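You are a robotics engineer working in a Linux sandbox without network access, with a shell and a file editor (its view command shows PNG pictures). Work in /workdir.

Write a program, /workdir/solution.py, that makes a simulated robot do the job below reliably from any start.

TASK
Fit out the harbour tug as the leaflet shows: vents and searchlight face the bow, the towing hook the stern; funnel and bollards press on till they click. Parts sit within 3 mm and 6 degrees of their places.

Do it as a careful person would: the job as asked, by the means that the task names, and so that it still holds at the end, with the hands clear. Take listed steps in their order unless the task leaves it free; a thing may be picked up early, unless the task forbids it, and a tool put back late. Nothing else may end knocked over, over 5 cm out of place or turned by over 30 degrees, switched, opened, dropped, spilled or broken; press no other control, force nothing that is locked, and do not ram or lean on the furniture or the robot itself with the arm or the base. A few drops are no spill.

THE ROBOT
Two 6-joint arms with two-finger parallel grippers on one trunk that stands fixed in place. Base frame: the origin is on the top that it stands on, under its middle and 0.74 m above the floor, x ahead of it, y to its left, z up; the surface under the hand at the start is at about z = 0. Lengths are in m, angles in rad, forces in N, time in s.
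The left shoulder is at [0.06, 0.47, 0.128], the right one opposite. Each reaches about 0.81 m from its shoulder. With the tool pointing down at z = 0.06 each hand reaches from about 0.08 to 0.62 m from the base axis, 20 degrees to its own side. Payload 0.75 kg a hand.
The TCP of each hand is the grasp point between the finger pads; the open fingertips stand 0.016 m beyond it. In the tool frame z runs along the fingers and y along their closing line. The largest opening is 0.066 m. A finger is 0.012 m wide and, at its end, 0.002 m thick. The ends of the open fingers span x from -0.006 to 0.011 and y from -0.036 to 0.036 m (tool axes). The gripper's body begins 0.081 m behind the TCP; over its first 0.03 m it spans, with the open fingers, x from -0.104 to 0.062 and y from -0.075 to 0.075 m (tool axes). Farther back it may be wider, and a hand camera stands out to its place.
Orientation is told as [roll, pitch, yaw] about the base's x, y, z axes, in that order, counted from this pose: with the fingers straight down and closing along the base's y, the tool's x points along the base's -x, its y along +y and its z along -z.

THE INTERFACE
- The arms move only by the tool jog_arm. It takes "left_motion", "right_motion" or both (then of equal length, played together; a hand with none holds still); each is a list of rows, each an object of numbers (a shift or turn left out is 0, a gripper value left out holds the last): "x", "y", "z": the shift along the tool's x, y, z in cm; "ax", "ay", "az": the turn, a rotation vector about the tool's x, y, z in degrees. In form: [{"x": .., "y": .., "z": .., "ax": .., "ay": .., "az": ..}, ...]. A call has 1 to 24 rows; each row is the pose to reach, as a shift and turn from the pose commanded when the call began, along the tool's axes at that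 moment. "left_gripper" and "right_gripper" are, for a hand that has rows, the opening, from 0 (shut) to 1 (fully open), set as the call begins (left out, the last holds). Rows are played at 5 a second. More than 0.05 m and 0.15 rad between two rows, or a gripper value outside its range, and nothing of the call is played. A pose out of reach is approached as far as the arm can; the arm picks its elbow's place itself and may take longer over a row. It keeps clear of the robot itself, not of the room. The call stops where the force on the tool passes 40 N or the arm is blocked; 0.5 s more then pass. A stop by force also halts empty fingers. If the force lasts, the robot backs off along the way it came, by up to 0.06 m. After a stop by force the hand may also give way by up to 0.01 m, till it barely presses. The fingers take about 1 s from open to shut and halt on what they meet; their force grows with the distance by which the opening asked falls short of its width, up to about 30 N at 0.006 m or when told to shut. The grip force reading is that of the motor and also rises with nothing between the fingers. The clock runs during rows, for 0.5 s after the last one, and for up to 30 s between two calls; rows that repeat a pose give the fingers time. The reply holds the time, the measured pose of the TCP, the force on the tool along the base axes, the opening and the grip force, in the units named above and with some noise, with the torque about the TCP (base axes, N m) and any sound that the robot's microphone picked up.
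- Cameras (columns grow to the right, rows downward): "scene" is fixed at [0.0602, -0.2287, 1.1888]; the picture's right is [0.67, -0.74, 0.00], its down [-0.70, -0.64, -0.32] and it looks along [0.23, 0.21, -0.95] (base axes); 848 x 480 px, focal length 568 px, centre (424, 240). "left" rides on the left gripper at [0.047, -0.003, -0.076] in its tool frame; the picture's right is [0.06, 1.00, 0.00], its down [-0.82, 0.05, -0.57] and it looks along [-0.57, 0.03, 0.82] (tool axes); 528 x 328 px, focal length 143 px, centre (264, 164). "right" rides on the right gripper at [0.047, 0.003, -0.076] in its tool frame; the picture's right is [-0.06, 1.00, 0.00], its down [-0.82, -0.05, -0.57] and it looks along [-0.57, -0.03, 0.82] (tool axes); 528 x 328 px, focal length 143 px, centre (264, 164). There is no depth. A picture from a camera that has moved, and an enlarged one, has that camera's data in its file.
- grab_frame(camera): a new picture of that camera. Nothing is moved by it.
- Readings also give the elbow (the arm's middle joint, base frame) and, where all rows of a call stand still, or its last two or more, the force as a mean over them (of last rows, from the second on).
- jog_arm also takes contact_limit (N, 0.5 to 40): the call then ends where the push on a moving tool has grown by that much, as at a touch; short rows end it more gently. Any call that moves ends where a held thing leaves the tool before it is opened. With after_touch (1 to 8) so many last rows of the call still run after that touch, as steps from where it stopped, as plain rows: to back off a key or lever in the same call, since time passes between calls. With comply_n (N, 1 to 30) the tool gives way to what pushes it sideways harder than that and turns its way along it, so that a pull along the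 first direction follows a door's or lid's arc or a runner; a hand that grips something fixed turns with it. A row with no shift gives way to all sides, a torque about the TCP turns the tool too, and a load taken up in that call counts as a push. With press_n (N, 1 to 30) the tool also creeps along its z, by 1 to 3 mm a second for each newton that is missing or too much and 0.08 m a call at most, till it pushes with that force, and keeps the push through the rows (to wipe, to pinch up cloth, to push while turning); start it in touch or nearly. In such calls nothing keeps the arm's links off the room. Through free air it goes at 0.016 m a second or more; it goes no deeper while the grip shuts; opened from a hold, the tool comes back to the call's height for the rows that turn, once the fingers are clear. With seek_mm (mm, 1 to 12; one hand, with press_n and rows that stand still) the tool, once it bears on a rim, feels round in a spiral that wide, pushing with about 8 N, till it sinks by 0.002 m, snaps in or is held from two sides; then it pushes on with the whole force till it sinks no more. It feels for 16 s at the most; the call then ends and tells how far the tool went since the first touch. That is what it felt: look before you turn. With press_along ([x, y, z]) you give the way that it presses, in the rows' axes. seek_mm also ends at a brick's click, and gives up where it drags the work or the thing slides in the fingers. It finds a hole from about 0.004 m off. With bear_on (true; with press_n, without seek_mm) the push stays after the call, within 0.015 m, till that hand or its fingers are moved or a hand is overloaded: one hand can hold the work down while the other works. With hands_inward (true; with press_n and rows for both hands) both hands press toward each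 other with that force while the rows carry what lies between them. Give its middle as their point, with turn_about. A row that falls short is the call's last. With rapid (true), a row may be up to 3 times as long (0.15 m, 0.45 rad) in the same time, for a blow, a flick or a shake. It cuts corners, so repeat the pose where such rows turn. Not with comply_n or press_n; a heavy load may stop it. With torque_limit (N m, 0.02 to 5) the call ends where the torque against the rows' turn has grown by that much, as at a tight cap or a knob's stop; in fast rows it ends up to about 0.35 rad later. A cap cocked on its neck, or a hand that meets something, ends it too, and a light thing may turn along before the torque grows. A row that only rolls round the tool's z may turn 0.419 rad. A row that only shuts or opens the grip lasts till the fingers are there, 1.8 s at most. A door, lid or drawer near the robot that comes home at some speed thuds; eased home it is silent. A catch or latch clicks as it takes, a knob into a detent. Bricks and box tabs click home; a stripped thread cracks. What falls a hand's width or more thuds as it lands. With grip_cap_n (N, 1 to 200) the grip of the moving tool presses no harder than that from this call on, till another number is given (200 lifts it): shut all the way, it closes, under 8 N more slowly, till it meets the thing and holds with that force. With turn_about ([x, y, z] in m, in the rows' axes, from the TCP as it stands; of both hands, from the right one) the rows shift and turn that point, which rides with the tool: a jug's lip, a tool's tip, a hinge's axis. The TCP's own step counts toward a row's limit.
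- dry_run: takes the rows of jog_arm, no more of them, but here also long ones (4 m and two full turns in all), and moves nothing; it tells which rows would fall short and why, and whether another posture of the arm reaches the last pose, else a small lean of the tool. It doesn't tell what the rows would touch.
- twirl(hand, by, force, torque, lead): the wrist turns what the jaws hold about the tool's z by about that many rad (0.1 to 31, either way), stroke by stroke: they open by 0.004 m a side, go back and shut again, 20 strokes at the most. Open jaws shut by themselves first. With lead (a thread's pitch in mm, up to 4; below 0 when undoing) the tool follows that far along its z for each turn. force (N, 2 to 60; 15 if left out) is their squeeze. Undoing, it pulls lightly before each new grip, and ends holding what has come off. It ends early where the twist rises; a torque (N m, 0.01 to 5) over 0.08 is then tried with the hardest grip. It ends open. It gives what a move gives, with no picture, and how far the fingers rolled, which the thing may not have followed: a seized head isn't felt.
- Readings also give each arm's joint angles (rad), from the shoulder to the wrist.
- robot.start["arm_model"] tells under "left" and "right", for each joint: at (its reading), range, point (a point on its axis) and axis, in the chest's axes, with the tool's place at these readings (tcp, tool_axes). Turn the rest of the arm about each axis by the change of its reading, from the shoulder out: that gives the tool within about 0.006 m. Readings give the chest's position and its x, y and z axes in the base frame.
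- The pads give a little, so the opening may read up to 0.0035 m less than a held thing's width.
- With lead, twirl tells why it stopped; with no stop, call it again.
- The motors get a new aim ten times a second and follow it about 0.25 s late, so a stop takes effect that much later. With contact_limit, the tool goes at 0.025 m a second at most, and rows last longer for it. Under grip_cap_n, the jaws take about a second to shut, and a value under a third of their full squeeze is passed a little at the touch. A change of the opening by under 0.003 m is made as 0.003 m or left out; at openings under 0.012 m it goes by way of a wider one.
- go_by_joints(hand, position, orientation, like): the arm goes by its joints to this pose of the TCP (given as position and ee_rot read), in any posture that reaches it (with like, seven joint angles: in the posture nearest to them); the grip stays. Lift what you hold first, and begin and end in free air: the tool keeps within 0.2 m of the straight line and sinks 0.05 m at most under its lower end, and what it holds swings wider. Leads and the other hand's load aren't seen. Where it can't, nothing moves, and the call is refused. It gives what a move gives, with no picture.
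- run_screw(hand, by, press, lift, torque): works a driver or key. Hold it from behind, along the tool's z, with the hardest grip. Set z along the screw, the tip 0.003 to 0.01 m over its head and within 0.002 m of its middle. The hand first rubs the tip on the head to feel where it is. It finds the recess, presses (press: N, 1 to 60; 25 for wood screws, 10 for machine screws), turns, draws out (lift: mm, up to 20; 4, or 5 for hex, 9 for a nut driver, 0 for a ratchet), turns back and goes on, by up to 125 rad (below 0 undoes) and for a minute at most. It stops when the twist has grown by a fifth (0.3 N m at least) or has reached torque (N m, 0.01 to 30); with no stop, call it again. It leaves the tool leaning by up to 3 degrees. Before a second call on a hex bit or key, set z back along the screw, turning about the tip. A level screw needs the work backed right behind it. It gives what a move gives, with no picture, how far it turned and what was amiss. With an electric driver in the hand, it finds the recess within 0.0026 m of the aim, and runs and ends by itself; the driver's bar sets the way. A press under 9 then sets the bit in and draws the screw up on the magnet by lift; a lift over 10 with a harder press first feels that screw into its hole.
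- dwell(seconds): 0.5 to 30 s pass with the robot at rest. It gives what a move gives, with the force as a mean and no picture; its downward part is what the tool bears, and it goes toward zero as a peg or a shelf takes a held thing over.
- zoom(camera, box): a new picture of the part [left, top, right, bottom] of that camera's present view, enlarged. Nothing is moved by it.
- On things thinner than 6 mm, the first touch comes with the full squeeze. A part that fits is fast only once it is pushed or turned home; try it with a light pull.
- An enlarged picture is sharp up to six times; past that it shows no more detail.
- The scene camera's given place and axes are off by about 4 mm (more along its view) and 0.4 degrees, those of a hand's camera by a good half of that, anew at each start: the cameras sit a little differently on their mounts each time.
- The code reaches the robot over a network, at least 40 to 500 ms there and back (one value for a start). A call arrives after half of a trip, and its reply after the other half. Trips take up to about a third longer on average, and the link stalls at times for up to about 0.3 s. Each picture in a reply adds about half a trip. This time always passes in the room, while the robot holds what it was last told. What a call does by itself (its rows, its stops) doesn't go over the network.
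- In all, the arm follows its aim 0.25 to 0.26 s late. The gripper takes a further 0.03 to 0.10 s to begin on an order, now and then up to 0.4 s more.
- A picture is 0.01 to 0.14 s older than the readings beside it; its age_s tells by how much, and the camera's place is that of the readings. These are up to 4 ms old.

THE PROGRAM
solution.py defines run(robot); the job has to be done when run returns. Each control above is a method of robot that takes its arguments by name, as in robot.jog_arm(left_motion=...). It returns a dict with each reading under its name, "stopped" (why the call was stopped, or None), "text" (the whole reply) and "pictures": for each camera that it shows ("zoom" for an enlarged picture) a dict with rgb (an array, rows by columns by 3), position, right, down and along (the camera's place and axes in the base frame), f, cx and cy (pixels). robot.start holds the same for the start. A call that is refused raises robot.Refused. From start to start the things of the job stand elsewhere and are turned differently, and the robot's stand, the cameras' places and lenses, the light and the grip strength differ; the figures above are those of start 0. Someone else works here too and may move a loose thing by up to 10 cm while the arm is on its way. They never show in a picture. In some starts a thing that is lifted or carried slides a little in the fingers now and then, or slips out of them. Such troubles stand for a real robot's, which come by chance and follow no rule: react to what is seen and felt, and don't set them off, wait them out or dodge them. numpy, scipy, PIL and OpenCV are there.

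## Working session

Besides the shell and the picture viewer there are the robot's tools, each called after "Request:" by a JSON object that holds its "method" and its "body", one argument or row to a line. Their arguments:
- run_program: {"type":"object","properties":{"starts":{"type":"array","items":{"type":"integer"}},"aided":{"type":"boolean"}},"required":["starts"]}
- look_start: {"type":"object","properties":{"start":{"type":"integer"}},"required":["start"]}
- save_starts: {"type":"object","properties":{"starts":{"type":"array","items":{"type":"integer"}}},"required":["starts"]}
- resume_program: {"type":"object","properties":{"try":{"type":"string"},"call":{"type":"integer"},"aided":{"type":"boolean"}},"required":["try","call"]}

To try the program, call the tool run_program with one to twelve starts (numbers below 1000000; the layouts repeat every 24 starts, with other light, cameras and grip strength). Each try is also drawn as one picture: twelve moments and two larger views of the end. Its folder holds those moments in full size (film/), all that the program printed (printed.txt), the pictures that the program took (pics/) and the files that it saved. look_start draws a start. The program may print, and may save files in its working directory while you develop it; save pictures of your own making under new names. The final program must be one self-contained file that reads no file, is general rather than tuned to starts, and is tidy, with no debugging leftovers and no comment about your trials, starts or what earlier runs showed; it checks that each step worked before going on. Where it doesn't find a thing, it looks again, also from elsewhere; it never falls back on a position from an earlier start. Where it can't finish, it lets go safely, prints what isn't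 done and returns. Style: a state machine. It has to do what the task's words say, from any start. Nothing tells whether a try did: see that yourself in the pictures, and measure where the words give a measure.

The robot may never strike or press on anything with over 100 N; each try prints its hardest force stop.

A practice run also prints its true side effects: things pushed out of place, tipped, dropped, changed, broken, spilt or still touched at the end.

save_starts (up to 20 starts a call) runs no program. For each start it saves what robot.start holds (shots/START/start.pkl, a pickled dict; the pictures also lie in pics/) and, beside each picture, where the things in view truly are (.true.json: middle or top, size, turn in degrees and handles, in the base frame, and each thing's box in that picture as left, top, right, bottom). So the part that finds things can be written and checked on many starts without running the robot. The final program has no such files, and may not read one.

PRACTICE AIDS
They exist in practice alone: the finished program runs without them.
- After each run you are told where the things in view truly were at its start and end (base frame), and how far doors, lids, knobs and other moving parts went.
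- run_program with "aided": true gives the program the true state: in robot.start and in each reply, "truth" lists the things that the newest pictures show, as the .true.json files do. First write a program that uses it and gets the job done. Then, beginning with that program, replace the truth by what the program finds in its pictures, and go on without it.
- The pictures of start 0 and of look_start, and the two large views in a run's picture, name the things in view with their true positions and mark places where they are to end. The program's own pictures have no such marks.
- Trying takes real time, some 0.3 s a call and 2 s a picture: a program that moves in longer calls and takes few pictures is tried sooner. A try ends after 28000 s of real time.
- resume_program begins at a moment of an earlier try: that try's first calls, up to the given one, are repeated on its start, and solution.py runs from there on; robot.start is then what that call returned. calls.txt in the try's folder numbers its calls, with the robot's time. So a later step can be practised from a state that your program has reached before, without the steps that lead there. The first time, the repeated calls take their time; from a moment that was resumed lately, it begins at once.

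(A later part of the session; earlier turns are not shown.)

```bash
cd /workdir && cat src/k_hand.py src/l_job.py
```

```text
# ---------------------------------------------------------------- handling a part


def in_tool(grip, shift, turn):
    """The covariance of a held part's pose from deviations (mm, degrees) along and about the axes at the pads."""
    carry = adjoint(inverse(grip) @ PAD)
    return carry @ spread(shift, turn) @ carry.T


def go(arm, target, pace=0.02, **options):
    stopped = arm.slide(target, pace, **options)
    if stopped:
        raise Trouble(stopped)


def ease_to(arm, target, within, tries):
    """Takes the tool straight to a pose, and corrects what it misses by along the base's axes."""
    for _ in range(tries):
        go(arm, target, 0.012)
        if (np.abs(arm.pose()[:3, 3] - target[:3, 3]) < np.array(within) * MM).all():
            break


def go_above(site, access, shift, opening=None):
    travel(site, access.arm, access.arm.chain.solve(shifted(access.tool, shift))[0], opening)


def back_off(site, arm):
    """Takes a hand that was stopped into free air by the roomiest way."""
    here, room, choices = arm.pose(), Room(site.solids()), []
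    for way in (UP, unit(UP - here[:3, 2]), -here[:3, 2]):
        if arm.straight(here, shifted(here, 0.05 * way)) is not None:
            tools = frames(here[:3, 3] + np.outer([0.01, 0.02, 0.035, 0.05], way), here[:3, :3])
            choices.append((room.for_hand(tools, arm.opening()).sum(), way))
    if choices:
        arm.slide(shifted(here, 0.05 * max(choices, key=lambda choice: choice[0])[1]))
    arm.take_up()


def holds(arm, width):
    return abs(arm.opening() - width + 0.5 * MM) < max(4 * MM, 0.12 * width) and arm.opening() > 2.5 * MM


def grasp(access, thing, width):
    """Closes the fingers on a part; tells whether they hold it."""
    arm = access.arm
    if abs(arm.opening() - access.opening) > 1.5 * MM:
        arm.set_fingers(access.opening)
    go(arm, shifted(access.tool, 0.012 * unit(access.empty)))
    ease_to(arm, access.tool, (1.5, 1.5, 1.2), 3)
    missed = to_twist(inverse(access.tool @ PAD) @ arm.pose() @ PAD) * [1, 0, 1, 0, 1, 0]
    arm.set_fingers(0.0)
    thing.grip = PAD @ inverse(from_twist(missed)) @ inverse(PAD) @ access.grip
    return holds(arm, width)


def study_grip(site, arm):
    """Finds in a picture how the part sits in the fingers; gives the fit, or None if it can't be made out."""
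    thing = arm.load
    shot = site.rig.shoot(arm.side, apply(arm.pose() @ thing.grip, thing.model.box), 0.012)
    search, T, best = Search(site, shot, [thing]), shot.tool() @ thing.grip, None
    for doubt in (((0.7, 0.4, 0.7), (1.0, 1.5, 1.0)), ((3.0, 0.6, 3.0), (2.0, 9.0, 2.0)), ((5.0, 1.0, 5.0), (6.0, 20.0, 6.0))):
        if not best or best.support < 0.55 or doubt[0][0] < 4:
            fit = search.judge(thing.kind, locate(thing.model, search.view, T, in_tool(thing.grip, *doubt), 3.0, 3000))
            best = fit if not best or fit.score > 1.12 * best.score + 3 else best
    if best.support < 0.42:
        return None
    thing.grip = inverse(shot.tool()) @ best.pose
    return best


def study_ground(site, arm, slot):
    """Where pictures show the hull or the part to be that bears a slot."""
    hull = site.learn_from_hull(site.rig.zoom(arm.side, np.array([264, 110]), 0.67))
    if not slot.bearer:
        return site.hull() if hull is None else hull
    bearer = slot.bearer.thing
    fit = Search(site, site.rig.shoot(arm.side, bearer.corners(), 0.008), [bearer]).confirm(bearer.kind, bearer.pose, bearer.cov)
    return fit.pose if fit.support > 0.5 else bearer.pose


def study_stud(site, arm, slot, ground):
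    """Corrects the pose of what bears a slot by a close look at its stud."""
    shot = site.rig.shoot(arm.side, apply(ground, slot.stud.box), 0.012)
    view = site.view(shot, [slot.bearer.thing if slot.bearer else HULL])
    fit = refine(slot.stud, [view], ground, spread([0.6, 0.6, 0.05], [0.01, 0.01, 0.01]), (10, 6, 4), 3.0)
    return fit.pose if fit.support > 0.5 and fit.count > 25 else ground


def bear_down(arm, target, force, pace=0.01, rest=0):
    """Lowers the tool toward a pose and pushes down with a force; tells how far above the pose it stays."""
    path = arm.straight(arm.pose(), target)
    if path is None:
        raise Trouble("the way leaves the arm's reach")
    stopped = arm.follow(np.r_[path, path[-1:]], pace, push=-force * UP, rest=rest)
    if stopped:
        raise Trouble(stopped)
    return arm.pose()[2, 3] - target[2, 3]


def stop_pushing(arm):
    go(arm, arm.pose(), push=0 * UP)


def press_home(arm, forces):
    """Pushes straight down, harder each time, till a click is heard; tells whether one was."""
    rig, here, clicks = arm.rig, arm.pose(), arm.rig.clicks
    for force in forces:
        bear_down(arm, frame([*here[:2, 3], arm.pose()[2, 3] - 0.5 * MM], here[:3, :3]), force, 0.012, 2)
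        if rig.clicks > clicks or arm.pushes_down() > 32:
            break
    stop_pushing(arm)
    return rig.clicks > clicks


def rise_over(seat, pose, model):
    """How far the highest corner of a part's underside stands above its seat."""
    return apply(inverse(seat) @ pose, model.box[::2])[:, 2].max()


class Hunch:
    """Where, beside the place that the pictures gave, a seat may truly lie."""

    STEP, CATCH = 0.25 * MM, 1.1 * MM

    def __init__(self):
        self.offsets = np.stack(np.meshgrid(*[np.arange(-20, 21) * self.STEP] * 2, [0.0], indexing="ij"), -1)[:, :, 0]
        squares = (self.offsets ** 2).sum(-1)
        self.odds = np.exp(-0.5 * squares / (0.8 * MM) ** 2) + 0.04 * np.exp(-0.5 * squares / (2 * MM) ** 2)

    def best(self):
        return self.offsets.reshape(-1, 3)[cv2.GaussianBlur(self.odds, (0, 0), 0.7 * self.CATCH / self.STEP).argmax()]

    def rule_out(self, offset):
        self.odds *= 1 - 0.85 / (1 + (np.linalg.norm((self.offsets - offset)[..., :2], axis=-1) / self.CATCH) ** 6)


def try_seat(site, arm, seat, hunch, force):
    """Lowers the held part once where its seat most likely is; tells whether it went all the way down."""
    thing, entry = arm.load, arm.load.kind.entry
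    tool = shifted(seat, hunch.best()) @ inverse(thing.grip)
    ease_to(arm, shifted(tool, (entry + 3.5 * MM) * UP), (0.6, 0.6, 1.5), 3)
    left = bear_down(arm, shifted(tool, max(0.3 * entry, entry - 6 * MM) * UP), 2.5)
    offset, sank = (arm.pose() @ thing.grip - seat)[:3, 3], left < min(0.7 * entry, 6 * MM) - 2.6 * MM
    if sank:
        here = arm.pose()
        bear_down(arm, frame([*here[:2, 3], tool[2, 3]], here[:3, :3]), force)
        study_grip(site, arm)
        if rise_over(seat, arm.pose() @ thing.grip, thing.model) < min(0.45 * entry, 3.5 * MM):
            return True
    hunch.rule_out(offset)
    here = arm.pose()
    go(arm, shifted(here, (entry + 4 * MM - apply(inverse(seat) @ here @ thing.grip, thing.model.box)[:, 2].min()) * UP))
    return False


def misplacement(kind, seat, pose):
    """How far and by what angle a part is from its seat, allowing for its equal turns."""
    shift = np.linalg.norm(apply(seat, kind.model.centre) - apply(pose, kind.model.centre))
    if kind.turns == ROUND:
        return shift, np.arccos(min(seat[:3, 2] @ pose[:3, 2], 1))
    return shift, min(gap(seat @ equal, pose)[1] for equal in kind.equals)


def study_seated(site, shot, thing, seat):
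    """Fits a part at its seat and about it; gives the better fit, and whether that has the part in its place."""
    search, kind = Search(site, shot, [thing]), thing.kind
    best = None
    for pose, doubt in ((seat, (0.5, 0.3, 0.5, 2.0)), (shifted(seat, 0.4 * kind.entry * UP), (1.5, 0.4 * kind.entry / MM, 4.0, 4.0))):
        fit = search.judge(kind, locate(kind.model, search.view, pose, level_doubt(pose, *doubt) + shot.wobble(pose), 3.0, 2500))
        best = fit if not best or fit.score > 1.1 * best.score + 2 else best
    shift, turn = misplacement(kind, seat, best.pose)
    return best, best.support > 0.5 and shift < 2.4 * MM and turn < 5 * DEG

# ---------------------------------------------------------------- the job


class Job:
    """The state machine: each state does one step, checks it, and gives the next state."""

    MOST_TRIES, MOST_SEARCHES, MOST_TROUBLES = 10, 4, 40

    def __init__(self, robot):
        self.rig = Rig(robot)
        self.site = Site(self.rig)
        self.arms = list(self.rig.arms.values())
        self.slot = self.move = self.thing = self.arm = self.seat = self.hunch = None
        self.searches = self.troubles = self.repeats = self.pecks = 0
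        self.upset = False

    def wake(self):
        for arm in self.arms:
            arm.take_up()
        for arm in self.arms:
            park(self.site, arm)
        return self.find_hull

    def find_hull(self):
        site = self.site
        shot = self.rig.shoot("scene")
        if not site.find_hull(shot):
            raise Trouble("the hull is not to be seen")
        site.find_leaflet(shot)
        site.learn_from_hull(self.rig.shoot("scene", apply(site.hull(), HULL.box), 0.03))
        for arm in self.arms:
            calibrate(site, arm)
            park(site, arm)
        site.find_leaflet(shot)
        return self.survey

    def survey(self):
        """Looks over the whole table from above."""
        site = self.site
        for arm in self.arms:
            park(site, arm)
        site.unseen = table_points(site)
        scan(site, "scene", self.upset)
        return self.inspect

    def inspect(self):
        """Takes a hand's camera to one part that is unsure, or to one place that has been hidden."""
        site = self.site
        unsure = [thing for thing in site.loose() if not thing.sure and len(thing.eyes) < 3]
        if unsure:
            thing = min(unsure, key=lambda thing: min(np.linalg.norm(thing.middle() - arm.pose()[:3, 3]) for arm in self.arms))
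            arm = look_at(site, apply(thing.pose, thing.model.points[::5]), 0.19 + 0.05 * bool(site.missing()), [thing], thing.eyes)
            thing.eyes.append(self.rig.eye(arm.side if arm else "scene")[:3, 3])
        elif site.missing() and len(site.unseen):
            near = np.linalg.norm(site.unseen[:, None] - site.unseen, axis=2) < 0.07
            best = np.argmax(near.sum(1) / (0.3 + np.linalg.norm(site.unseen - site.hull()[:3, 3], axis=1)) ** 4)
            arm = look_at(site, site.unseen[near[best]], 0.25)
            site.unseen = site.unseen[np.linalg.norm(site.unseen - site.unseen[best], axis=1) > 0.03]
        else:
            return self.choose
        if arm:
            scan(site, arm.side, self.upset)
        return self.inspect

    def look_about(self):
        """Looks for a part near the hand, when it isn't where it was thought to be."""
        if self.thing in self.site.things:
            self.site.things.remove(self.thing)
        scan(self.site, self.arm.side, self.upset)
        return self.survey if self.thing.kind in self.site.missing() else self.inspect

    def choose(self):
        """Plans the next move: one that keeps a later part within reach, or else one for the next slot."""
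        site, move = self.site, None
        slot = next((slot for slot in site.slots if not slot.thing), None)
        if slot is None:
            return self.review
        if not site.loose(slot.kind):
            self.searches, self.upset = self.searches + 1, self.upset or self.searches > 0
            return self.survey if self.searches <= self.MOST_SEARCHES else self.give_up
        slot.tries += 1
        if slot.tries > self.MOST_TRIES:
            return self.give_up
        for thing in site.loose() if slot.step > 2 else ():
            if not move and not thing.vetted and thing.kind is not slot.kind:
                move = forestall(site, thing)
                thing.vetted = not move
        if not move:
            move, cost, self.slot = plan(site, slot.kind)
            for thing in site.loose(slot.kind) if cost > 3 * EASY_COST else ():
                other = make_room(site, thing) or (None if move else fetch(site, thing))
                if other:
                    move = other
                    break
        if not move:
            for thing in site.loose(slot.kind):
                thing.sure, thing.eyes = False, []
            return self.inspect
        self.move, self.thing, self.arm, self.repeats = move, move.thing, move.arm, 0
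        return self.approach

    def approach(self):
        """Takes the hand near the part, and has a last look at how that lies."""
        site, thing, move = self.site, self.thing, self.move
        go_above(site, move.take, move.take.empty, move.take.opening)
        held = inverse(thing.pose) @ move.take.tool
        if not look_again(site, self.rig.shoot(self.arm.side, thing.corners(), 0.03), thing):
            return self.look_about
        stance = Stance(Room(site.solids([thing])), thing.kind, thing.pose)
        take = stance.best_access(self.arm, (thing.pose @ held)[None], [move.take.grip], move.width)
        self.repeats += 1
        if not take or take.cost > move.take.cost + EASY_COST or self.repeats > 3:
            return self.choose
        shift, turn = gap(shifted(take.tool, take.empty), shifted(move.take.tool, move.take.empty))
        move.take = take
        return self.approach if shift > 0.012 or turn > 0.15 else self.pick

    def pick(self):
        thing, arm, take = self.thing, self.arm, self.move.take
        go(arm, shifted(take.tool, take.empty))
        if not grasp(take, thing, self.move.width):
            arm.set_fingers(take.opening)
            go(arm, shifted(take.tool, take.empty))
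            arm.shunned.append(take.tool)
            self.upset = True
            return self.look_about
        thing.holder, arm.load, self.repeats = arm, thing, 0
        for shift in take.loaded:
            go(arm, shifted(take.tool, shift))
        return self.carry

    def carry(self):
        """Takes the part to just over its target, or over the open table if it sits badly in the fingers."""
        move, arm = self.move, self.arm
        self.repeats += 1
        leave = self.repeats < 5 and move.target.access_with(arm, self.thing.grip, move.width)
        if not leave or leave.cost > move.leave.cost + 2 * EASY_COST:
            move.target, leave = place_for_load(self.site, arm, move.width)
            if not leave:
                return self.give_up
        move.leave = leave
        go_above(self.site, leave, leave.loaded[-1])
        return self.align

    def align(self):
        """Looks at how the part sits in the fingers, and at where it is to go."""
        site, move, arm, thing = self.site, self.move, self.arm, self.thing
        if not holds(arm, move.width) and arm.opening() < 2.5 * MM:
            raise Trouble("the part is gone from the fingers")
        study_grip(site, arm)
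        shift, turn = gap(move.leave.grip, thing.grip)
        if (shift > 4 * MM or turn > 6 * DEG) and self.repeats < 6:
            return self.carry
        self.seat = move.leave.tool @ move.leave.grip
        if not move.target.seated:
            return self.set_down
        ground = study_ground(site, arm, self.slot)
        ground = study_stud(site, arm, self.slot, ground) if self.slot.stud else ground
        self.seat = ground @ self.slot.place @ inverse(move.target.pose) @ self.seat
        self.hunch, self.pecks = self.hunch if self.repeats > 1 and self.hunch else Hunch(), self.pecks if self.repeats > 1 else 0
        return self.insert

    def set_down(self):
        thing, arm = self.thing, self.arm
        tool = self.seat @ inverse(thing.grip)
        go(arm, shifted(tool, 0.008 * UP))
        bear_down(arm, shifted(tool, -MM * UP), 1.0, 0.006)
        self.let_go()
        thing.pose, thing.cov = self.seat, level_doubt(self.seat, 3, 0.5, 0.4, 4)
        thing.moves, thing.vetted = thing.moves + 1, True
        return self.choose

    def insert(self):
        """Makes one try at the seat; after a miss the grip is looked at anew."""
        site, thing, arm, slot = self.site, self.thing, self.arm, self.slot
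        clicks, self.pecks = self.rig.clicks, self.pecks + 1
        if try_seat(site, arm, self.seat, self.hunch, 5.0 + min(2 * slot.tries, 8)):
            slot.clicked = not thing.kind.clicks or self.rig.clicks > clicks or press_home(arm, (12, 18, 24))
            thing.slot, slot.thing, self.hunch = slot, thing, None
            self.let_go()
            thing.pose, thing.cov, self.repeats = self.seat, level_doubt(self.seat, 0.4, 0.3, 0.3, 0.7), 0
            return self.verify
        study_grip(site, arm)
        shift, turn = gap(self.move.leave.grip, thing.grip)
        if self.pecks % 6 and shift < 4 * MM and turn < 6 * DEG:
            return self.insert
        go(arm, shifted(arm.pose(), 0.02 * UP))
        if self.pecks >= 18:
            arm.shunned.append(self.move.leave.tool)
            self.repeats = 5
        return self.carry

    def let_go(self):
        thing, arm = self.thing, self.arm
        stop_pushing(arm)
        thing.pose, thing.holder, arm.load = arm.pose() @ thing.grip, None, None
        arm.set_fingers(self.move.leave.opening)
        go(arm, shifted(arm.pose(), self.move.leave.empty))

    def verify(self):
        """Looks whether the part sits in its place, a second time from elsewhere if it doesn't seem to."""
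        site, thing, slot, arm = self.site, self.thing, self.slot, self.arm
        if self.repeats:
            arm = look_at(site, apply(thing.pose, thing.model.points[::5]), 0.17, [thing], thing.eyes) or arm
        seat = study_ground(site, arm, slot) @ slot.place
        seat = min(seat @ thing.kind.equals, key=lambda pose: gap(pose, thing.pose)[1])
        shot = self.rig.shoot(arm.side, apply(seat, thing.model.box), 0.014)
        fit, seated = study_seated(site, shot, thing, seat)
        thing.eyes, self.repeats = [shot.pose()[:3, 3]], self.repeats + 1
        if seated:
            thing.pose, self.searches = seat, 0
            return self.choose if slot.clicked else self.press
        if self.repeats < 2:
            return self.verify
        thing.slot, slot.thing, self.arm, self.upset = None, None, arm, True
        if not likely(fit):
            return self.look_about
        thing.pose, thing.cov = fit.pose, level_doubt(fit.pose, 1, 1, 2, 2)
        return self.choose

    def press(self):
        """Presses a part on with the shut fingertips."""
        site, thing, slot = self.site, self.thing, self.slot
        access = way_to_press(site, thing)
        if access is None:
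            return self.give_up
        self.arm = arm = access.arm
        go_above(site, access, access.empty, 0.0)
        top = apply(study_ground(site, arm, slot) @ slot.place, thing.model.high * UP)
        tool = shifted(access.tool, top - apply(thing.pose, thing.model.high * UP))
        ease_to(arm, shifted(tool, 4 * MM * UP), (0.8, 0.8, 1.5), 3)
        bear_down(arm, tool, 4.0)
        slot.clicked, slot.tries, self.repeats = press_home(arm, (12, 18, 23, 27, 30)), slot.tries + 1, 0
        go(arm, shifted(tool, access.empty))
        return self.verify if slot.clicked or slot.tries < self.MOST_TRIES else self.give_up

    def recover(self):
        """Gets the arms going again after a step went wrong."""
        site, arm, thing = self.site, self.arm, self.thing
        self.troubles += 1
        if self.troubles > self.MOST_TROUBLES or site.hull_start is None:
            return self.give_up
        dropped = arm and arm.load and arm.opening() < max(self.move.width - 6 * MM, 2.5 * MM)
        if arm and arm.load and not dropped:
            self.rig.call("dwell", seconds=1.0)
            dropped = arm.opening() < max(self.move.width - 6 * MM, 2.5 * MM)
        if dropped:
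            thing.pose, thing.holder, arm.load, self.upset = arm.pose() @ thing.grip, None, None, True
            site.things.remove(thing)
        for one in self.arms:
            if one.adrift:
                back_off(site, one)
        if dropped:
            arm.set_fingers(FULL_OPENING)
            return self.look_about
        if arm and arm.load:
            arm.shunned.append(self.move.leave.tool)
            return self.carry
        if thing and thing.slot:
            self.repeats = 0
            return self.verify
        if arm:
            arm.shunned.append(self.move.take.tool)
        return self.inspect

    def review(self):
        return self.finish

    def give_up(self):
        return self.finish

    def finish(self):
        for arm in self.arms:
            park(self.site, arm)
        undone = [slot.kind.name for slot in self.site.slots if not slot.thing or not slot.clicked]
        print("not fitted: " + ", ".join(undone) if undone else "the tug is fitted out")
        return None


def run(robot):
    job = Job(robot)
    state = job.wake
    while state:
        try:
            state = state()
        except Trouble:
            state = job.recover
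```

```bash
cd /workdir && cat src/i_find.py
```

```text
# ---------------------------------------------------------------- finding parts in pictures

WORK_AREA = np.array([[-0.065, -0.56], [0.68, 0.56]])


def on_table(points):
    return ((points[..., :2] > WORK_AREA[0]) & (points[..., :2] < WORK_AREA[1])).all(-1)


def level_doubt(T, shift, height, tilt, turn):
    """The covariance of a pose from deviations (mm, degrees) along and about the base's axes."""
    carry = adjoint(frame(axes=T[:3, :3].T))
    return carry @ spread([shift, shift, height], [tilt, tilt, turn]) @ carry.T


def swept(points, shifts):
    """The x, y and z of the points after each of the shifts."""
    return np.float32(points.T.copy())[:, None] + np.float32(shifts.T.copy())[:, :, None]


class Spot:
    """A place where a picture shows something unknown: a convex outline at the height of a low part."""

    def __init__(self, outline):
        self.outline, self.middle = outline, (outline.min(0) + outline.max(0)) / 2
        self.radius = np.linalg.norm(outline - self.middle, axis=1).max()


class Search:
    """Tells parts from the bare table in one picture; but names the known things that are to be looked for too."""

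    def __init__(self, site, shot, but=()):
        self.site, self.shot, self.but, self.likenesses = site, shot, list(but), {}
        self.refresh()
        enough = self.free.mean() > 0.1
        if enough or shot.camera not in site.greys:
            pixels = self.view.image[(self.free > 0) | (not enough)][::7]
            dull = np.ptp(pixels, axis=1) / (pixels.mean(1) + 1)
            site.greys[shot.camera] = np.median(pixels[dull <= np.percentile(dull, 55)], 0)
        tint = np.log((self.view.image + 10) / (site.greys[shot.camera] + 10))
        self.tint = np.stack([tint[..., 0] - tint[..., 1], tint[..., 2] - tint[..., 1], tint.mean(2)])
        self.bare = np.maximum(self.likeness((0, 0, -0.1)), 0.3)

    def refresh(self):
        """Works out anew where the picture shows the table, as far as the known things go."""
        self.view = self.site.view(self.shot, self.but)
        pixels = np.stack(np.meshgrid(*[np.arange(1.5, size, 4) for size in self.view.shape]), -1)
        ground = self.view.on_level(pixels, 0.0)
        free = (np.abs(ground[..., :2] - WORK_AREA.mean(0)) < np.ptp(WORK_AREA, axis=0) / 2 + 0.03).all(-1)
        free[free] = ~self.view.blockers.hides(ground[free], self.view.pose[:3, 3], 2 * MM)
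        self.free = cv2.resize(free.astype(np.uint8), tuple(self.view.shape), interpolation=cv2.INTER_NEAREST)

    def likeness(self, colour):
        if colour not in self.likenesses:
            (red, blue, light), depth = self.tint, float(np.hypot(*colour[:2]))
            share = np.clip((red * colour[0] + blue * colour[1]) / (depth ** 2 + 1e-6), 0.55, 1.2)
            off = ((red - share * colour[0]) ** 2 + (blue - share * colour[1]) ** 2) / (0.06 + 0.1 * depth) ** 2
            self.likenesses[colour] = np.exp(-0.5 * (off + (light - colour[2]) ** 2 / (0.4 + 0.4 * min(depth, 0.5)) ** 2))
        return self.likenesses[colour]

    def hints(self, names):
        """For each colour, how much more each pixel is like it than like the table."""
        return np.array([self.likeness(COLOURS[name]) - self.bare for name in names])

    def scale(self, point):
        """Pixels to the metre at a point."""
        return self.view.f / max((point - self.view.pose[:3, 3]) @ self.view.pose[:3, 2], 0.03)

    def spots(self):
        """The places on the table where there are edges or colours that nothing known accounts for."""
        sharp = self.view.edge_field(1).max(0) > 50
        odd = (np.hypot(self.tint[0], self.tint[1]) > 0.25) | (self.tint[2] > 0.35)
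        marks = (sharp | odd) * cv2.erode(self.free, np.ones((3, 3)))
        _, labels, stats, _ = cv2.connectedComponentsWithStats(cv2.morphologyEx(marks, cv2.MORPH_CLOSE, np.ones((5, 5))))
        spots = []
        for label in np.nonzero(stats[1:, cv2.CC_STAT_AREA] > 12)[0] + 1:
            pixels = cv2.convexHull(np.argwhere(labels == label)[:, ::-1].astype(np.float32))[:, 0]
            spot = Spot(self.view.on_level(pixels, 0.012))
            if on_table(spot.middle) and min(cv2.minAreaRect(pixels)[1]) > 4 * MM * self.scale(spot.middle):
                spot.marks = stats[label, cv2.CC_STAT_AREA] / self.scale(spot.middle) ** 2
                spots.append(spot)
        return sorted(spots, key=lambda spot: -spot.marks)

    def spot_of(self, thing):
        corners = thing.corners()
        corners[:, 2] = np.minimum(corners[:, 2], 0.05)
        return Spot(self.view.on_level(self.view.project(corners), 0.012))

    def judge(self, kind, fit):
        """Adds to a fit how well the colours agree, how much of the part shows, and what it explains in all."""
        eye = apply(inverse(fit.pose), self.view.pose[:3, 3])
        points, colours = kind.model.surface(eye)
        points = apply(fit.pose, points)
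        seen = self.view.sees(points)
        fit.kind, fit.shown, fit.tinted, fit.score = kind, seen.mean(), 0.0, 0.0
        if seen.any():
            names, which = np.unique(colours[seen], return_inverse=True)
            local = apply(inverse(self.view.pose), points[seen]).T
            fit.tinted = self.view.look_up(np.array([self.likeness(COLOURS[name]) for name in names]), which, local).mean()
            hint = self.view.look_up(self.hints(names), which, local).mean()
            fit.score = (fit.support - 0.35 + 0.6 * hint) * fit.count * 3.0 / self.scale(fit.pose[:3, 3]) / MM
        return fit

    def confirm(self, kind, T, cov):
        """Fits a part near a pose."""
        return self.judge(kind, locate(kind.model, self.view, T, cov + self.shot.doubt(T), 3.0, 1500))

    def guesses(self, kind, rest, spot):
        """The likeliest poses of a part that lies in a certain way at a spot."""
        view, model, scale = self.view, kind.model, self.scale(spot.middle)
        radius = np.linalg.norm(apply(rest, model.points)[:, :2], axis=1).max()
        step = max(radius / 9, 1.3 / scale, spot.radius / 25, 1.3 * MM)
        span = np.arange(0, spot.radius + 0.6 * radius, step)
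        shifts = np.stack(np.meshgrid(*[np.r_[-span[:0:-1], span]] * 2, [0.0]), -1).reshape(-1, 3)
        centre = view.on_level(view.project(spot.middle), min(apply(rest, model.centre)[2], 0.025)) * [1, 1, 0]
        period = 2 * np.pi / (kind.turns if abs(rest[2, 2]) > 0.99 else 1)
        names = sorted(set(model.colours) - {""})
        layers = self.hints(names) * self.free
        into_view = inverse(view.pose)
        shifts = shifts @ view.pose[:3, :3]

        def colour_scores(layers, T, shifts, most):
            points, colours = model.surface(apply(inverse(T), view.pose[:3, 3]))
            some = slice(None, None, len(points) // most + 1)
            return view.look_up(layers, np.searchsorted(names, colours[some]), swept(apply(into_view @ T, points[some]), shifts)).mean(1)

        inside = cv2.fillConvexPoly(np.zeros_like(self.free), cv2.convexHull(np.int32(view.project(spot.outline))), 1)
        likely = (layers + self.bare) * (inside & self.free)
        rough = np.max([colour_scores(likely, frame(centre, rot_z(yaw)) @ rest, shifts, 25)
                        for yaw in np.arange(0, period, np.pi / 4)], 0)
        if rough.max() < 0.15:
            return []
        shifts = shifts[np.argsort(-rough)[:250]]
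        first = shifts[:30].mean(0)
        centre, shifts = centre + view.pose[:3, :3] @ first, shifts - first
        blur = 2 * int(0.8 * step * scale + 0.5) + 1
        field = (view.edge_field(blur) - 35) * (self.free > 0)
        found = []
        for yaw in np.arange(0, period - 1e-6, period / np.ceil(period / min(1.8 * step / radius, 0.27))):
            T = frame(centre, rot_z(yaw)) @ rest
            trace = view.outline(model, T, max(3.0, radius * scale / 9), blocked=False)
            edges = view.look_up(field, trace.directions(), swept(apply(trace.local, trace.points), shifts))
            scores = edges @ trace.shares() / 100 + 0.6 * colour_scores(layers, T, shifts, 50)
            found.append((scores.max(), yaw, shifted(T, view.pose[:3, :3] @ shifts[scores.argmax()])))
        peaks = [entry for before, entry, after in zip(found[-1:] + found, found, found[1:] + found[:1])
                 if entry[0] >= max(before[0], after[0], 0.05)]
        return [(score, T) for score, _, T in peaks]

    def recognise(self, kinds, spot, any_way=False):
        """The fits of parts at a spot, the best first."""
        fits = []
        for kind in kinds:
            found = [entry for rest in (kind.rests if any_way else kind.usual) for entry in self.guesses(kind, rest, spot)]
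            found.sort(key=lambda entry: -entry[0])
            fits += [self.confirm(kind, T, level_doubt(T, 2, 0.3, 0.3, 6)) for score, T in found[:4] if score > 0.6 * found[0][0]]
        return sorted(fits, key=lambda fit: -fit.score)


def alike(kind, A, B):
    """Whether two poses of a part are much the same, but for its equal turns."""
    turn = min(gap(A, B @ equal)[1] for equal in kind.equals)
    return turn < 0.5 and np.linalg.norm(apply(A, kind.model.centre) - apply(B, kind.model.centre)) < 0.4 * kind.model.size.max()


def plain(fit):
    return fit.support > 0.55 and fit.tinted > 0.25 and fit.shown > 0.6


def likely(fit):
    return fit.support > 0.5 and fit.tinted > 0.25 and fit.score > 20


def take_stock(site, shot, any_way=False, keep=()):
    """Brings the list of loose parts, other than those to keep, in line with a picture."""
    search, doubted = Search(site, shot), []
    for thing in site.loose():
        if thing not in keep and search.view.frames(thing.corners()).all():
            search.view = site.view(shot, [thing])
            fit = search.confirm(thing.kind, thing.pose, thing.cov)
            if thing.sure and likely(fit):
                if shot.arm and plain(fit):
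                    thing.pose, thing.seen = fit.pose, shot.number
            elif fit.shown > min(thing.shown, 0.6):
                site.things.remove(thing)
                doubted.append(thing)
    tried = []
    while True:
        search.refresh()
        spots = [search.spot_of(thing) for thing in doubted]
        spots = [spot for spot in search.spots() + spots if search.view.frames(spot.middle[None], 25).all()
                 and all(np.linalg.norm(spot.middle - middle) > 0.006 for middle in tried)]
        if not spots or len(tried) > 12:
            return
        tried.append(spots[0].middle)
        fits = search.recognise(site.wanted(), spots[0], any_way or any(thing.fallen() for thing in doubted))
        fits = [fit for fit in fits if likely(fit) and not site.occupied(fit)]
        if fits and (plain(fits[0]) or fits[0].kind in site.missing()):
            best = fits[0]
            rival = max((fit.score for fit in fits if fit.kind is not best.kind or not alike(best.kind, fit.pose, best.pose)), default=0)
            thing = Thing(best.kind, best.pose, level_doubt(best.pose, 2, 0.5, 0.4, 3))
            former = [old for old in doubted if old.kind is best.kind and np.linalg.norm(old.middle() - thing.middle()) < 0.04]
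            doubted = [old for old in doubted if old not in former]
            thing.shown, thing.seen, thing.eyes = best.shown, shot.number, sum((old.eyes for old in former), [])
            thing.sure = bool(shot.arm) and plain(best) and rival < 0.86 * best.score
            site.add(thing)


def look_again(site, shot, thing):
    """Corrects the pose of a part, and of those beside it, by a close picture; tells whether it is still there."""
    search, kind = Search(site, shot, [thing]), thing.kind
    best = search.confirm(kind, thing.pose, thing.cov)
    if thing.middle()[2] < 0.07:
        for fit in search.recognise([kind], search.spot_of(thing), thing.fallen()):
            if fit.score > (1.05 if alike(kind, fit.pose, thing.pose) else 1.2) * best.score and not site.occupied(fit, [thing]):
                best = fit
    if not likely(best):
        return False
    thing.pose = min(best.pose @ kind.equals, key=lambda pose: gap(pose, thing.pose)[1])
    take_stock(site, shot, keep=[thing])
    return True


def scan(site, camera, any_way=False):
    """Looks over the table with one camera, and more closely at whatever is unknown or unsure."""
    rig = site.rig
    wide = Search(site, rig.shoot(camera))
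    eye, framed = wide.view.pose[:3, 3], []
    clear = wide.view.sees(site.unseen, 0.012, 20) & (np.linalg.norm(site.unseen - eye, axis=1) < wide.view.f / 380)
    site.unseen = site.unseen[~clear]
    spots = [spot for spot in wide.spots() if site.missing() and wide.scale(spot.middle) > 300]
    if camera in rig.arms:
        spots += [wide.spot_of(thing) for thing in site.loose() if not thing.sure and unit(eye - thing.middle())[2] > 0.8
                  and site.view(wide.shot, [thing]).sees(apply(thing.pose, thing.model.points[::9])).mean() > 0.5]
    for spot in spots:
        if not any(view.frames(spot.outline, 25).all() for view in framed):
            shot = rig.shoot(camera, np.r_[spot.outline, spot.outline + 0.015 * UP], 0.025, 6.0)
            take_stock(site, shot, any_way)
            framed.append(shot.sight())


def table_points(site):
    """Points all over the bare table, a little above it."""
    grid = np.stack(np.meshgrid(*[np.arange(low + 0.02, high - 0.04, 0.02) for low, high in WORK_AREA.T], [0.01]), -1).reshape(-1, 3)
    if site.leaflet is not None:
        local = apply(inverse(site.leaflet), grid)
        grid = grid[(local[:, 0] < 0) | (np.abs(local[:, 1]) > 0.21)]
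    return grid[Cover(site.solids()).distance(grid, 0.02) > 0.008]


def look_at(site, points, distance, but=(), earlier=()):
    """Takes a hand's camera to where it has a good view of the points, unlike the earlier ones; tells the arm."""
    middle, cover = (points.min(0) + points.max(0)) / 2, Cover(site.solids(but))
    ways = [rot_z(turn + lean) @ rot_y(lean) @ UP for lean in (0.1, 0.35, 0.6, 0.85) for turn in np.arange(6) * np.pi / 3]
    merits = [(~cover.hides(points, middle + distance * way)).mean() - 0.6 * (1 - way[2])
              - 0.5 * sum(unit(eye - middle) @ way > 0.93 for eye in earlier) for way in ways]
    for k in np.argsort(merits)[::-1]:
        choices = [(effort(arm.joints(), posture) + 8 * np.linalg.norm(middle - arm.chain.base[:3, 3]), arm, posture)
                   for arm in site.rig.arms.values() if not arm.load
                   for posture in viewpoints(site, arm, middle + distance * ways[k], middle)[:1]]
        for _, arm, posture in sorted(choices, key=lambda choice: choice[0]):
            if route(site, arm, posture, FULL_OPENING) is not None:
                travel(site, arm, posture, FULL_OPENING)
                return arm
    return None
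```

```bash
cd /workdir && cat src/j_plan.py
```

```text
# ---------------------------------------------------------------- choosing grasps

LEAST_ROOM = -1.5 * MM
SPARE_OPENINGS = np.array([14, 9, 5.5]) * MM
PAD = frame([PAD_MIDDLE * MM, 0, 12 * MM])
# Where room is short the hand may stand askew to a part, which then turns in line with the pads as they close.
SKEW_ANGLES = np.array([(roll, twist) for roll in (0, 11, -11, 22, -22) for twist in (0, 20, -20)]) * DEG
SKEWS = PAD @ frames(np.zeros(3), spin(0, SKEW_ANGLES[:, 0]) @ spin(2, SKEW_ANGLES[:, 1])) @ inverse(PAD)
SKEW_COSTS = np.abs(SKEW_ANGLES) @ [9.0, 4.0]
STAGING_COST, EASY_COST = 3.0, 3.0


def strain(arm, tools):
    """How awkward tool poses are for an arm; infinite where it can't take them."""
    higher = tools.copy()
    higher[..., 2, 3] += 0.035
    slack = np.minimum(arm.chain.solve(tools)[1], arm.chain.solve(higher)[1])
    lean = np.arccos(np.clip(-tools[..., 2, 2], -1, 1))
    lowest = (tools[..., 2, :3] @ HAND_CORNERS.T).min(-1) + tools[..., 2, 3]
    cost = 0.6 * lean + 2 * lean ** 2 + 8 * np.maximum(0.25 - slack, 0)
    for failed in arm.shunned:
        near = np.linalg.norm(tools[..., :3, 3] - failed[:3, 3], axis=-1) < 0.025
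        cost = cost + 2.5 * near * np.exp(8 * ((tools[..., :3, :3] * failed[:3, :3]).sum((-1, -2)) - 3))
    return np.where((slack > 0.02) & (lean < 95 * DEG) & (lowest > 0.008), cost, np.inf)


def tightness(room):
    return (np.maximum(6 * MM - room, 0) / (3 * MM)) ** 2


def girth(model, T):
    """The opening at which the finger blades just clear a part that has the pose T in the tool frame."""
    x, y, z = apply(T, model.points).T / MM
    back = FINGERTIP - z
    between = (back > -1) & (back < 35) & (np.abs(x - PAD_MIDDLE + 0.08 * back) < 6 + 0.28 * back)
    return 2 * (np.abs(y) - 0.1 * np.maximum(back, 0))[between].max(initial=0) * MM


class Access:
    """How a hand gets at a part: the tool's pose, the opening, and shifts that lead away empty and loaded."""

    def __init__(self, arm, tool, grip, opening, empty, loaded, cost):
        self.arm, self.tool, self.grip, self.opening = arm, tool, grip, opening
        self.empty, self.loaded, self.cost = empty, loaded, cost


class Stance:
    """A pose in which a part is to be taken or left; it is seated if it fits into something there."""

    def __init__(self, room, kind, pose, seated=False, askew=False):
        self.room, self.kind, self.pose, self.seated, self.known = room, kind, pose, seated, {}
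        self.skews, self.weight = len(SKEWS) if askew else 1, 1.5 if seated else 1.0

    def own_room(self, tools, opening, pose=None):
        points = carried(inverse(self.pose if pose is None else pose) @ tools, hand_at(opening))
        return (self.kind.model.cover.distance(points, 0.02).reshape(len(tools), -1) - 0.5 * HAND_ROOM).min(1)

    def reachable(self, arm, tool, shifts):
        tools = frames(tool[:3, 3] + shifts, tool[:3, :3])
        postures, slack = arm.chain.solve(tools)
        return tools, np.where(slack > 0, self.room.for_links(arm, postures), -1)

    def leads_out(self, arm, tool, opening, load=None):
        """Whether the arm can rise into free air from a tool pose."""
        q = arm.chain.solve(tool)[0]
        return any(True for _ in Router(self.room, arm, [q], opening, load, 0.006).ways_up(q, 0.25))

    def way_empty(self, arm, tool, opening):
        """The least room on the way that frees the open hand, and its shift."""
        best = (LEAST_ROOM, None)
        for way in (-tool[:3, 2], UP, unit(UP - tool[:3, 2]))[:3 if tool[2, 2] > -0.99 else 1]:
            for length in (0.045, 0.03, 0.07, 0.1, 0.13):
                tools, links = self.reachable(arm, tool, np.outer(np.linspace(0, length, 9)[1:], way))
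                own = self.own_room(tools, opening)
                room = min(links.min(), self.room.for_hand(tools, opening).min(), own.min() + 3 * MM)
                if room <= best[0] and length < 0.04:
                    break
                if room > best[0] and own[-1] > 0.009 and self.leads_out(arm, tools[-1], opening):
                    best = (room, length * way)
                    break
            if best[0] > 5 * MM:
                break
        return best

    def way_loaded(self, arm, tool, grip, width):
        """The shifts that lift the part clear, sideways first if it lies under or hard by something."""
        sideways = [[reach * rot_z(turn)[:, 0] + 3 * MM * UP] for reach in (0.012, 0.025, 0.045)
                    for turn in np.arange(8) * np.pi / 4]
        held = tool @ grip
        start = self.room.for_load(held[None], self.kind.model, floor=False)[0]
        for first in [[]] + sideways * (not self.seated):
            corners = [0 * UP] + first + [sum(first) + (self.kind.entry * self.seated + 0.025) * UP]
            shifts = np.concatenate([np.linspace(a, b, 5)[1:] for a, b in zip(corners, corners[1:])])
            rooms = self.room.for_load(frames(held[:3, 3] + shifts, held[:3, :3]), self.kind.model, floor=False)
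            if not self.seated and (rooms < np.minimum(start - 0.5 * MM + 0.1 * np.linalg.norm(shifts, axis=1), 3 * MM)).any():
                continue
            tools, links = self.reachable(arm, tool, shifts)
            if min(links.min(), self.room.for_hand(tools, width).min()) > LEAST_ROOM and self.leads_out(
                    arm, tools[-1], width, (self.kind.model, grip)):
                return corners[1:]
        return None

    def access(self, arm, tool, grip, width):
        """The best way for a hand to get at the part from a tool pose, to hold it with a grip, or None."""
        least = max(girth(self.kind.model, inverse(tool) @ self.pose), width)
        if least > FULL_OPENING - 4 * MM or self.own_room(np.eye(4)[None], width + 3.2 * MM, grip)[0] < 0:
            return None
        openings, best, loaded = np.unique(np.clip(least + SPARE_OPENINGS, 0.013, FULL_OPENING))[::-1], None, None
        for opening in openings:
            cost = (openings[0] - opening) / (8 * MM)
            room = self.room.for_hand(tool[None], opening)[0]
            if room < LEAST_ROOM or best and best.cost <= cost + tightness(room):
                continue
            on_the_way, empty = self.way_empty(arm, tool, opening)
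            loaded = loaded or empty is not None and self.way_loaded(arm, tool, grip, width)
            if loaded is None:
                return None
            cost += tightness(min(room, on_the_way)) + 1.5 * (len(loaded or ()) > 1)
            if empty is not None and (not best or cost < best.cost):
                best = Access(arm, tool, grip, opening, empty, loaded, cost)
        return best

    def best_access(self, arm, tools, grips, width, extras=0.0, bounds=None):
        """The best access from any of some tool poses, which have extra costs and are known to cost their bounds."""
        costs, best = strain(arm, tools) + extras, None
        bounds = costs if bounds is None else bounds
        for k in np.argsort(bounds)[:min(np.isfinite(bounds).sum(), 10)]:
            if best and best.cost <= bounds[k] + 0.3:
                break
            access = self.access(arm, tools[k], grips[k], width)
            if access:
                access.cost += costs[k]
                best = access if not best or access.cost < best.cost else best
        return best

    def access_with(self, arm, grip, width):
        """The best access for a part that is held already."""
        tools = self.pose @ self.kind.equals @ inverse(grip)
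        return self.best_access(arm, tools, [grip] * len(tools), width)

    def bounds(self, arm):
        """The least that each grasp can cost at each skew, by a rough check."""
        if arm not in self.known:
            tools = self.pose @ self.kind.grasps[:, None] @ SKEWS[:self.skews]
            costs = strain(arm, tools) + SKEW_COSTS[:self.skews]
            near = np.isfinite(costs)
            openings = np.broadcast_to(self.kind.widths[:, None], near.shape)[near] + SPARE_OPENINGS[-1]
            rooms = self.room.roughly_for_hand(tools[near], np.minimum(openings, FULL_OPENING))
            costs[near] += np.where(rooms > LEAST_ROOM, tightness(rooms), np.inf)
            self.known[arm] = costs
        return self.known[arm]

    def family_bounds(self, arm):
        """For each grasp that heads a family, the least that any grasp in it can cost."""
        bounds = np.full(len(self.kind.grasps), np.inf)
        np.minimum.at(bounds, self.kind.families, self.weight * self.bounds(arm).min(1))
        return bounds

    def family_access(self, arm, family):
        if (arm, family) not in self.known:
            members = self.kind.families == family
            grasps = self.kind.grasps[members]
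            self.known[arm, family] = self.best_access(
                arm, (self.pose @ grasps[:, None] @ SKEWS[:self.skews]).reshape(-1, 4, 4),
                np.repeat(np.linalg.inv(grasps), self.skews, 0), self.kind.widths[family],
                np.tile(SKEW_COSTS[:self.skews], len(grasps)), self.bounds(arm)[members].ravel())
        return self.known[arm, family]


class Move:
    """One pick and place with a grasp of a certain family."""

    def __init__(self, thing, target, family, take, leave):
        self.thing, self.target, self.take, self.leave = thing, target, take, leave
        self.arm, self.width = take.arm, thing.kind.widths[family]
        self.cost = thing.kind.costs[family] + take.cost + target.weight * leave.cost


def by_cost(arms, stances, most):
    """Arms and families of grasps, in the order of the least that they can cost at all of some stances."""
    bounds = np.array([sum(stance.family_bounds(arm) for stance in stances) + stances[0].kind.costs for arm in arms])
    for index in np.argsort(bounds, axis=None)[:min(most, np.isfinite(bounds).sum())]:
        yield bounds.flat[index], arms[index // bounds.shape[1]], index % bounds.shape[1]


def best_move(arms, thing, source, target, limit=np.inf):
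    """The cheapest move between two stances that costs less than the limit, or None."""
    best = None
    for bound, arm, family in by_cost(arms, (source, target), 80):
        if bound >= (best.cost - 0.3 if best else limit):
            break
        take = source.family_access(arm, family)
        leave = take and target.family_access(arm, family)
        move = leave and Move(thing, target, family, take, leave)
        if move and move.cost < (best.cost if best else limit):
            best = move
    return best


def workable(arms, stance, count):
    """Some arms and families of grasps that can get at a stance, with their costs, the cheapest first."""
    found = []
    for bound, arm, family in by_cost(arms, [stance], 120):
        if len(found) >= count and bound > min(entry[0] for entry in found) - 0.3:
            break
        access = stance.family_access(arm, family)
        if access:
            found.append((access.cost + stance.kind.costs[family], arm, family))
    return sorted(found, key=lambda entry: entry[0])[:count]


def least_cost(arms, stance):
    return min((cost for cost, _, _ in workable(arms, stance, 1)), default=np.inf)


def source_of(arms, room, thing):
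    """A part's stance where it is, with skewed grasps if no plain one is easy."""
    plain = Stance(room, thing.kind, thing.pose)
    return plain if least_cost(arms, plain) < EASY_COST else Stance(room, thing.kind, thing.pose, askew=True)


def free_places(site, thing, keep_clear):
    """Some places spread over the open table where a part could be left, and what speaks against each."""
    places = np.stack(np.meshgrid(np.arange(0.03, 0.53, 0.02), np.arange(-0.42, 0.43, 0.02), [0.0]), -1).reshape(-1, 3)
    hull, cover = site.hull()[:3, 3], Cover(site.solids([thing]) + list(keep_clear))
    places = places[(places[:, 0] < hull[0] + 0.05) | (np.abs(places[:, 1] - hull[1]) > 0.25)]
    radius = np.linalg.norm(thing.model.size[:2]) / 2
    spare = np.min([cover.distance(places + z * UP, radius + 0.08) for z in (0.012, 0.04, 0.07)], 0) - radius
    costs = np.where(spare > 0.012, 25 * (0.08 - spare) + np.linalg.norm(places - thing.middle(), axis=1), np.inf)
    costs += 30 * np.maximum(np.linalg.norm([places - arm.chain.base[:3, 3] for arm in site.rig.arms.values()], axis=2).min(0) - 0.47, 0)
    found = []
    while len(found) < 10 and np.isfinite(costs.min()):
        found.append((costs.min(), places[costs.argmin()]))
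        costs[np.linalg.norm(places - found[-1][1], axis=1) < 0.09] = np.inf
    return found


def stages(site, thing, rest, stances, keep_clear):
    """Poses of a part in one rest on the open table, each with the least that moves to some stances can cost."""
    kind, places = thing.kind, free_places(site, thing, keep_clear)
    turns = spin(2, np.arange(12) * np.pi / 6 / (kind.turns if abs(rest[2, 2]) > 0.99 else 1))
    poses = np.array([frame(place, turn) @ rest for _, place in places for turn in turns]).reshape(-1, 4, 4)
    tools = rest @ kind.grasps
    clear = (tools[:, 2, 2] < 0.1) & (Room([]).roughly_for_hand(tools, kind.widths + SPARE_OPENINGS[-1]) > LEAST_ROOM)
    least = np.full((len(stances), len(poses)), np.inf)
    for arm in site.rig.arms.values():
        bounds = np.array([stance.family_bounds(arm) + kind.costs for stance in stances])[:, kind.families]
        useful = clear & np.isfinite(bounds).any(0)
        strains = strain(arm, poses[:, None] @ kind.grasps[useful])
        least = np.minimum(least, (bounds[:, None, useful] + strains).min(2, initial=np.inf))
    costs = least.sum(0) + np.repeat([cost for cost, _ in places], len(turns))
    return [(cost, pose) for cost, pose in zip(costs, poses) if cost < np.inf]


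def move_by_stages(site, thing, source, target, limit=np.inf, keep_clear=()):
    """The first of two moves that take a part to its target by way of the table, and their cost together."""
    kind, arms, best = thing.kind, list(site.rig.arms.values()), None
    rests = [rest for rest in kind.rests if rest[2, 2] > (-0.2 if thing.fallen() or kind.clicks else 0.9)]
    found = [entry for rest in rests for entry in stages(site, thing, rest, (source, target), keep_clear)]
    tried = []
    for bound, pose in sorted(found, key=lambda entry: entry[0]):
        if len(tried) > (5 if best else 15) or bound > limit + 0.5:
            break
        if sum(gap(pose, other)[0] < 0.03 for other in tried) < 3:
            tried.append(pose)
            second = best_move(arms, thing, Stance(target.room, kind, pose), target, limit)
            first = second and best_move(arms, thing, source, Stance(source.room, kind, pose), limit - second.cost)
            if first:
                best, limit = first, first.cost + second.cost
    return best, limit


def move_aside(site, thing, source, keep_clear=()):
    """A move that takes a part to a free place, as upright as it can be turned."""
    for rest in sorted(thing.kind.rests, key=lambda rest: -rest[2, 2]):
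        for _, pose in sorted(stages(site, thing, rest, [source], keep_clear), key=lambda entry: entry[0])[:24:4]:
            move = best_move(list(site.rig.arms.values()), thing, source, Stance(source.room, thing.kind, pose))
            if move:
                return move
    return None


def plan(site, kind):
    """The next move that brings a part of a kind toward a slot, what it costs to get there, and the slot."""
    arms, best = list(site.rig.arms.values()), (None, np.inf, None)
    sources = {thing: source_of(arms, Room(site.solids([thing])), thing) for thing in site.loose(kind)}
    room = Room(site.solids(list(sources)))
    pairs = itertools.product(sources.items(), [(slot, Stance(room, kind, site.place_of(slot), True)) for slot in site.slots_for(kind)])
    pairs = sorted(pairs, key=lambda pair: min((bound for bound, _, _ in by_cost(arms, (pair[0][1], pair[1][1]), 1)), default=np.inf))
    for (thing, source), (slot, target) in pairs:
        move = best_move(arms, thing, source, target, best[1] - 0.3)
        best = (move, move.cost, slot) if move else best
    for (thing, source), (slot, target) in pairs:
        staging = STAGING_COST * (1 + thing.moves)
        if best[1] < staging + 4 * kind.clicks or best[0] and not best[0].target.seated:
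            break
        move, cost = move_by_stages(site, thing, source, target, best[1] - staging)
        best = (move, cost + staging, slot) if move else best
    return best


def fetch(site, thing, keep_clear=()):
    """A move that takes a part to where it will be easy to fit from."""
    slot = site.slots_for(thing.kind)[-1]
    source = source_of(list(site.rig.arms.values()), Room(site.solids([thing])), thing)
    target = Stance(Room(site.solids([thing], slot)), thing.kind, site.place_of(slot), True)
    return move_by_stages(site, thing, source, target, np.inf, keep_clear)[0] or move_aside(site, thing, source, keep_clear)


def make_room(site, thing):
    """A move that takes away a loose part which keeps the hand from another, if that helps much."""
    arms, others = list(site.rig.arms.values()), [other for other in site.loose() if other is not thing]
    alone = source_of(arms, Room(site.solids(site.loose())), thing)
    now = least_cost(arms, source_of(arms, Room(site.solids([thing])), thing))
    for cost, arm, family in workable(arms, alone, 4):
        take = alone.family_access(arm, family)
        tools = frames(take.tool[:3, 3] + np.linspace(0 * UP, take.empty, 6), take.tool[:3, :3])
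        rooms = [Room(other.model.placed(other.pose)).for_hand(tools, take.opening, floor=False).min() for other in others]
        swept_out = [(solid, tool) for tool in tools[::5] for solid in HAND_BODY + finger_solids(take.opening)]
        for k in np.argsort(rooms) if cost < now - STAGING_COST else ():
            move = rooms[k] < 5 * MM and fetch(site, others[k], swept_out)
            if move and move.take.cost < now:
                return move
    return None


def forestall(site, thing):
    """A move that is needed now because the parts fitted meanwhile would keep the hand from a part, or None."""
    arms, slot = list(site.rig.arms.values()), site.slots_for(thing.kind)[-1]
    gone = [other for other in site.loose() if site.slots_for(other.kind)[-1].step < slot.step] + [thing]
    later = least_cost(arms, source_of(arms, Room(site.solids(gone, slot)), thing))
    if later < EASY_COST + 1:
        return None
    now = least_cost(arms, source_of(arms, Room(site.solids([thing])), thing))
    alone = least_cost(arms, source_of(arms, Room(site.solids(site.loose())), thing))
    if alone > later - STAGING_COST:
        return None
    return make_room(site, thing) or (fetch(site, thing) if now < later - 1 else None)


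def place_for_load(site, arm, width):
    """A stance on the open table, and its access, in which the part can be left that an arm holds."""
    thing, room = arm.load, Room(site.solids())
    places = free_places(site, thing, ())
    for rest in sorted(thing.kind.rests, key=lambda rest: -rest[2, 2]):
        poses = np.array([frame(place, turn) @ rest for _, place in places for turn in spin(2, np.arange(12) * np.pi / 6)])
        strains = strain(arm, poses[:, None] @ thing.kind.equals @ inverse(thing.grip)).min(1)
        costs = strains + np.repeat([cost for cost, _ in places], 12)
        for k in np.argsort(costs)[:min(8, (strains < 2 * EASY_COST).sum())]:
            stance = Stance(room, thing.kind, poses[k])
            access = stance.access_with(arm, thing.grip, width)
            if access:
                return stance, access
    return None, None


def way_to_press(site, thing):
    """The best access for shut fingers to the top of a part that stands in its seat, or None."""
    top = apply(thing.pose, thing.model.high * UP)
    leans = [rot_z(turn) @ rot_y(lean) @ rot_z(twist) @ DOWNWARD for lean in (0, 0.12, 0.25) for turn in np.arange(12) * np.pi / 6
             for twist in ((0,) if lean == 0 else (0, np.pi / 2, np.pi, -np.pi / 2))]
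    tools = frames(top - np.array(leans) @ [PAD_MIDDLE * MM, 0, FINGERTIP * MM], np.array(leans))
    stance, found = Stance(Room(site.solids([thing])), thing.kind, thing.pose), []
    for arm in site.rig.arms.values():
        costs = strain(arm, tools) + tightness(stance.room.roughly_for_hand(tools, np.zeros(len(tools))))
        costs += np.linalg.norm(top - arm.chain.base[:3, 3]) * 4
        for k in np.argsort(costs)[:min(4, np.isfinite(costs).sum())]:
            room, empty = stance.way_empty(arm, shifted(tools[k], 6 * MM * UP), 0.0)
            if empty is not None:
                found.append(Access(arm, tools[k], None, 0.0, empty, None, costs[k] + tightness(room)))
    return min(found, key=lambda access: access.cost, default=None)
```

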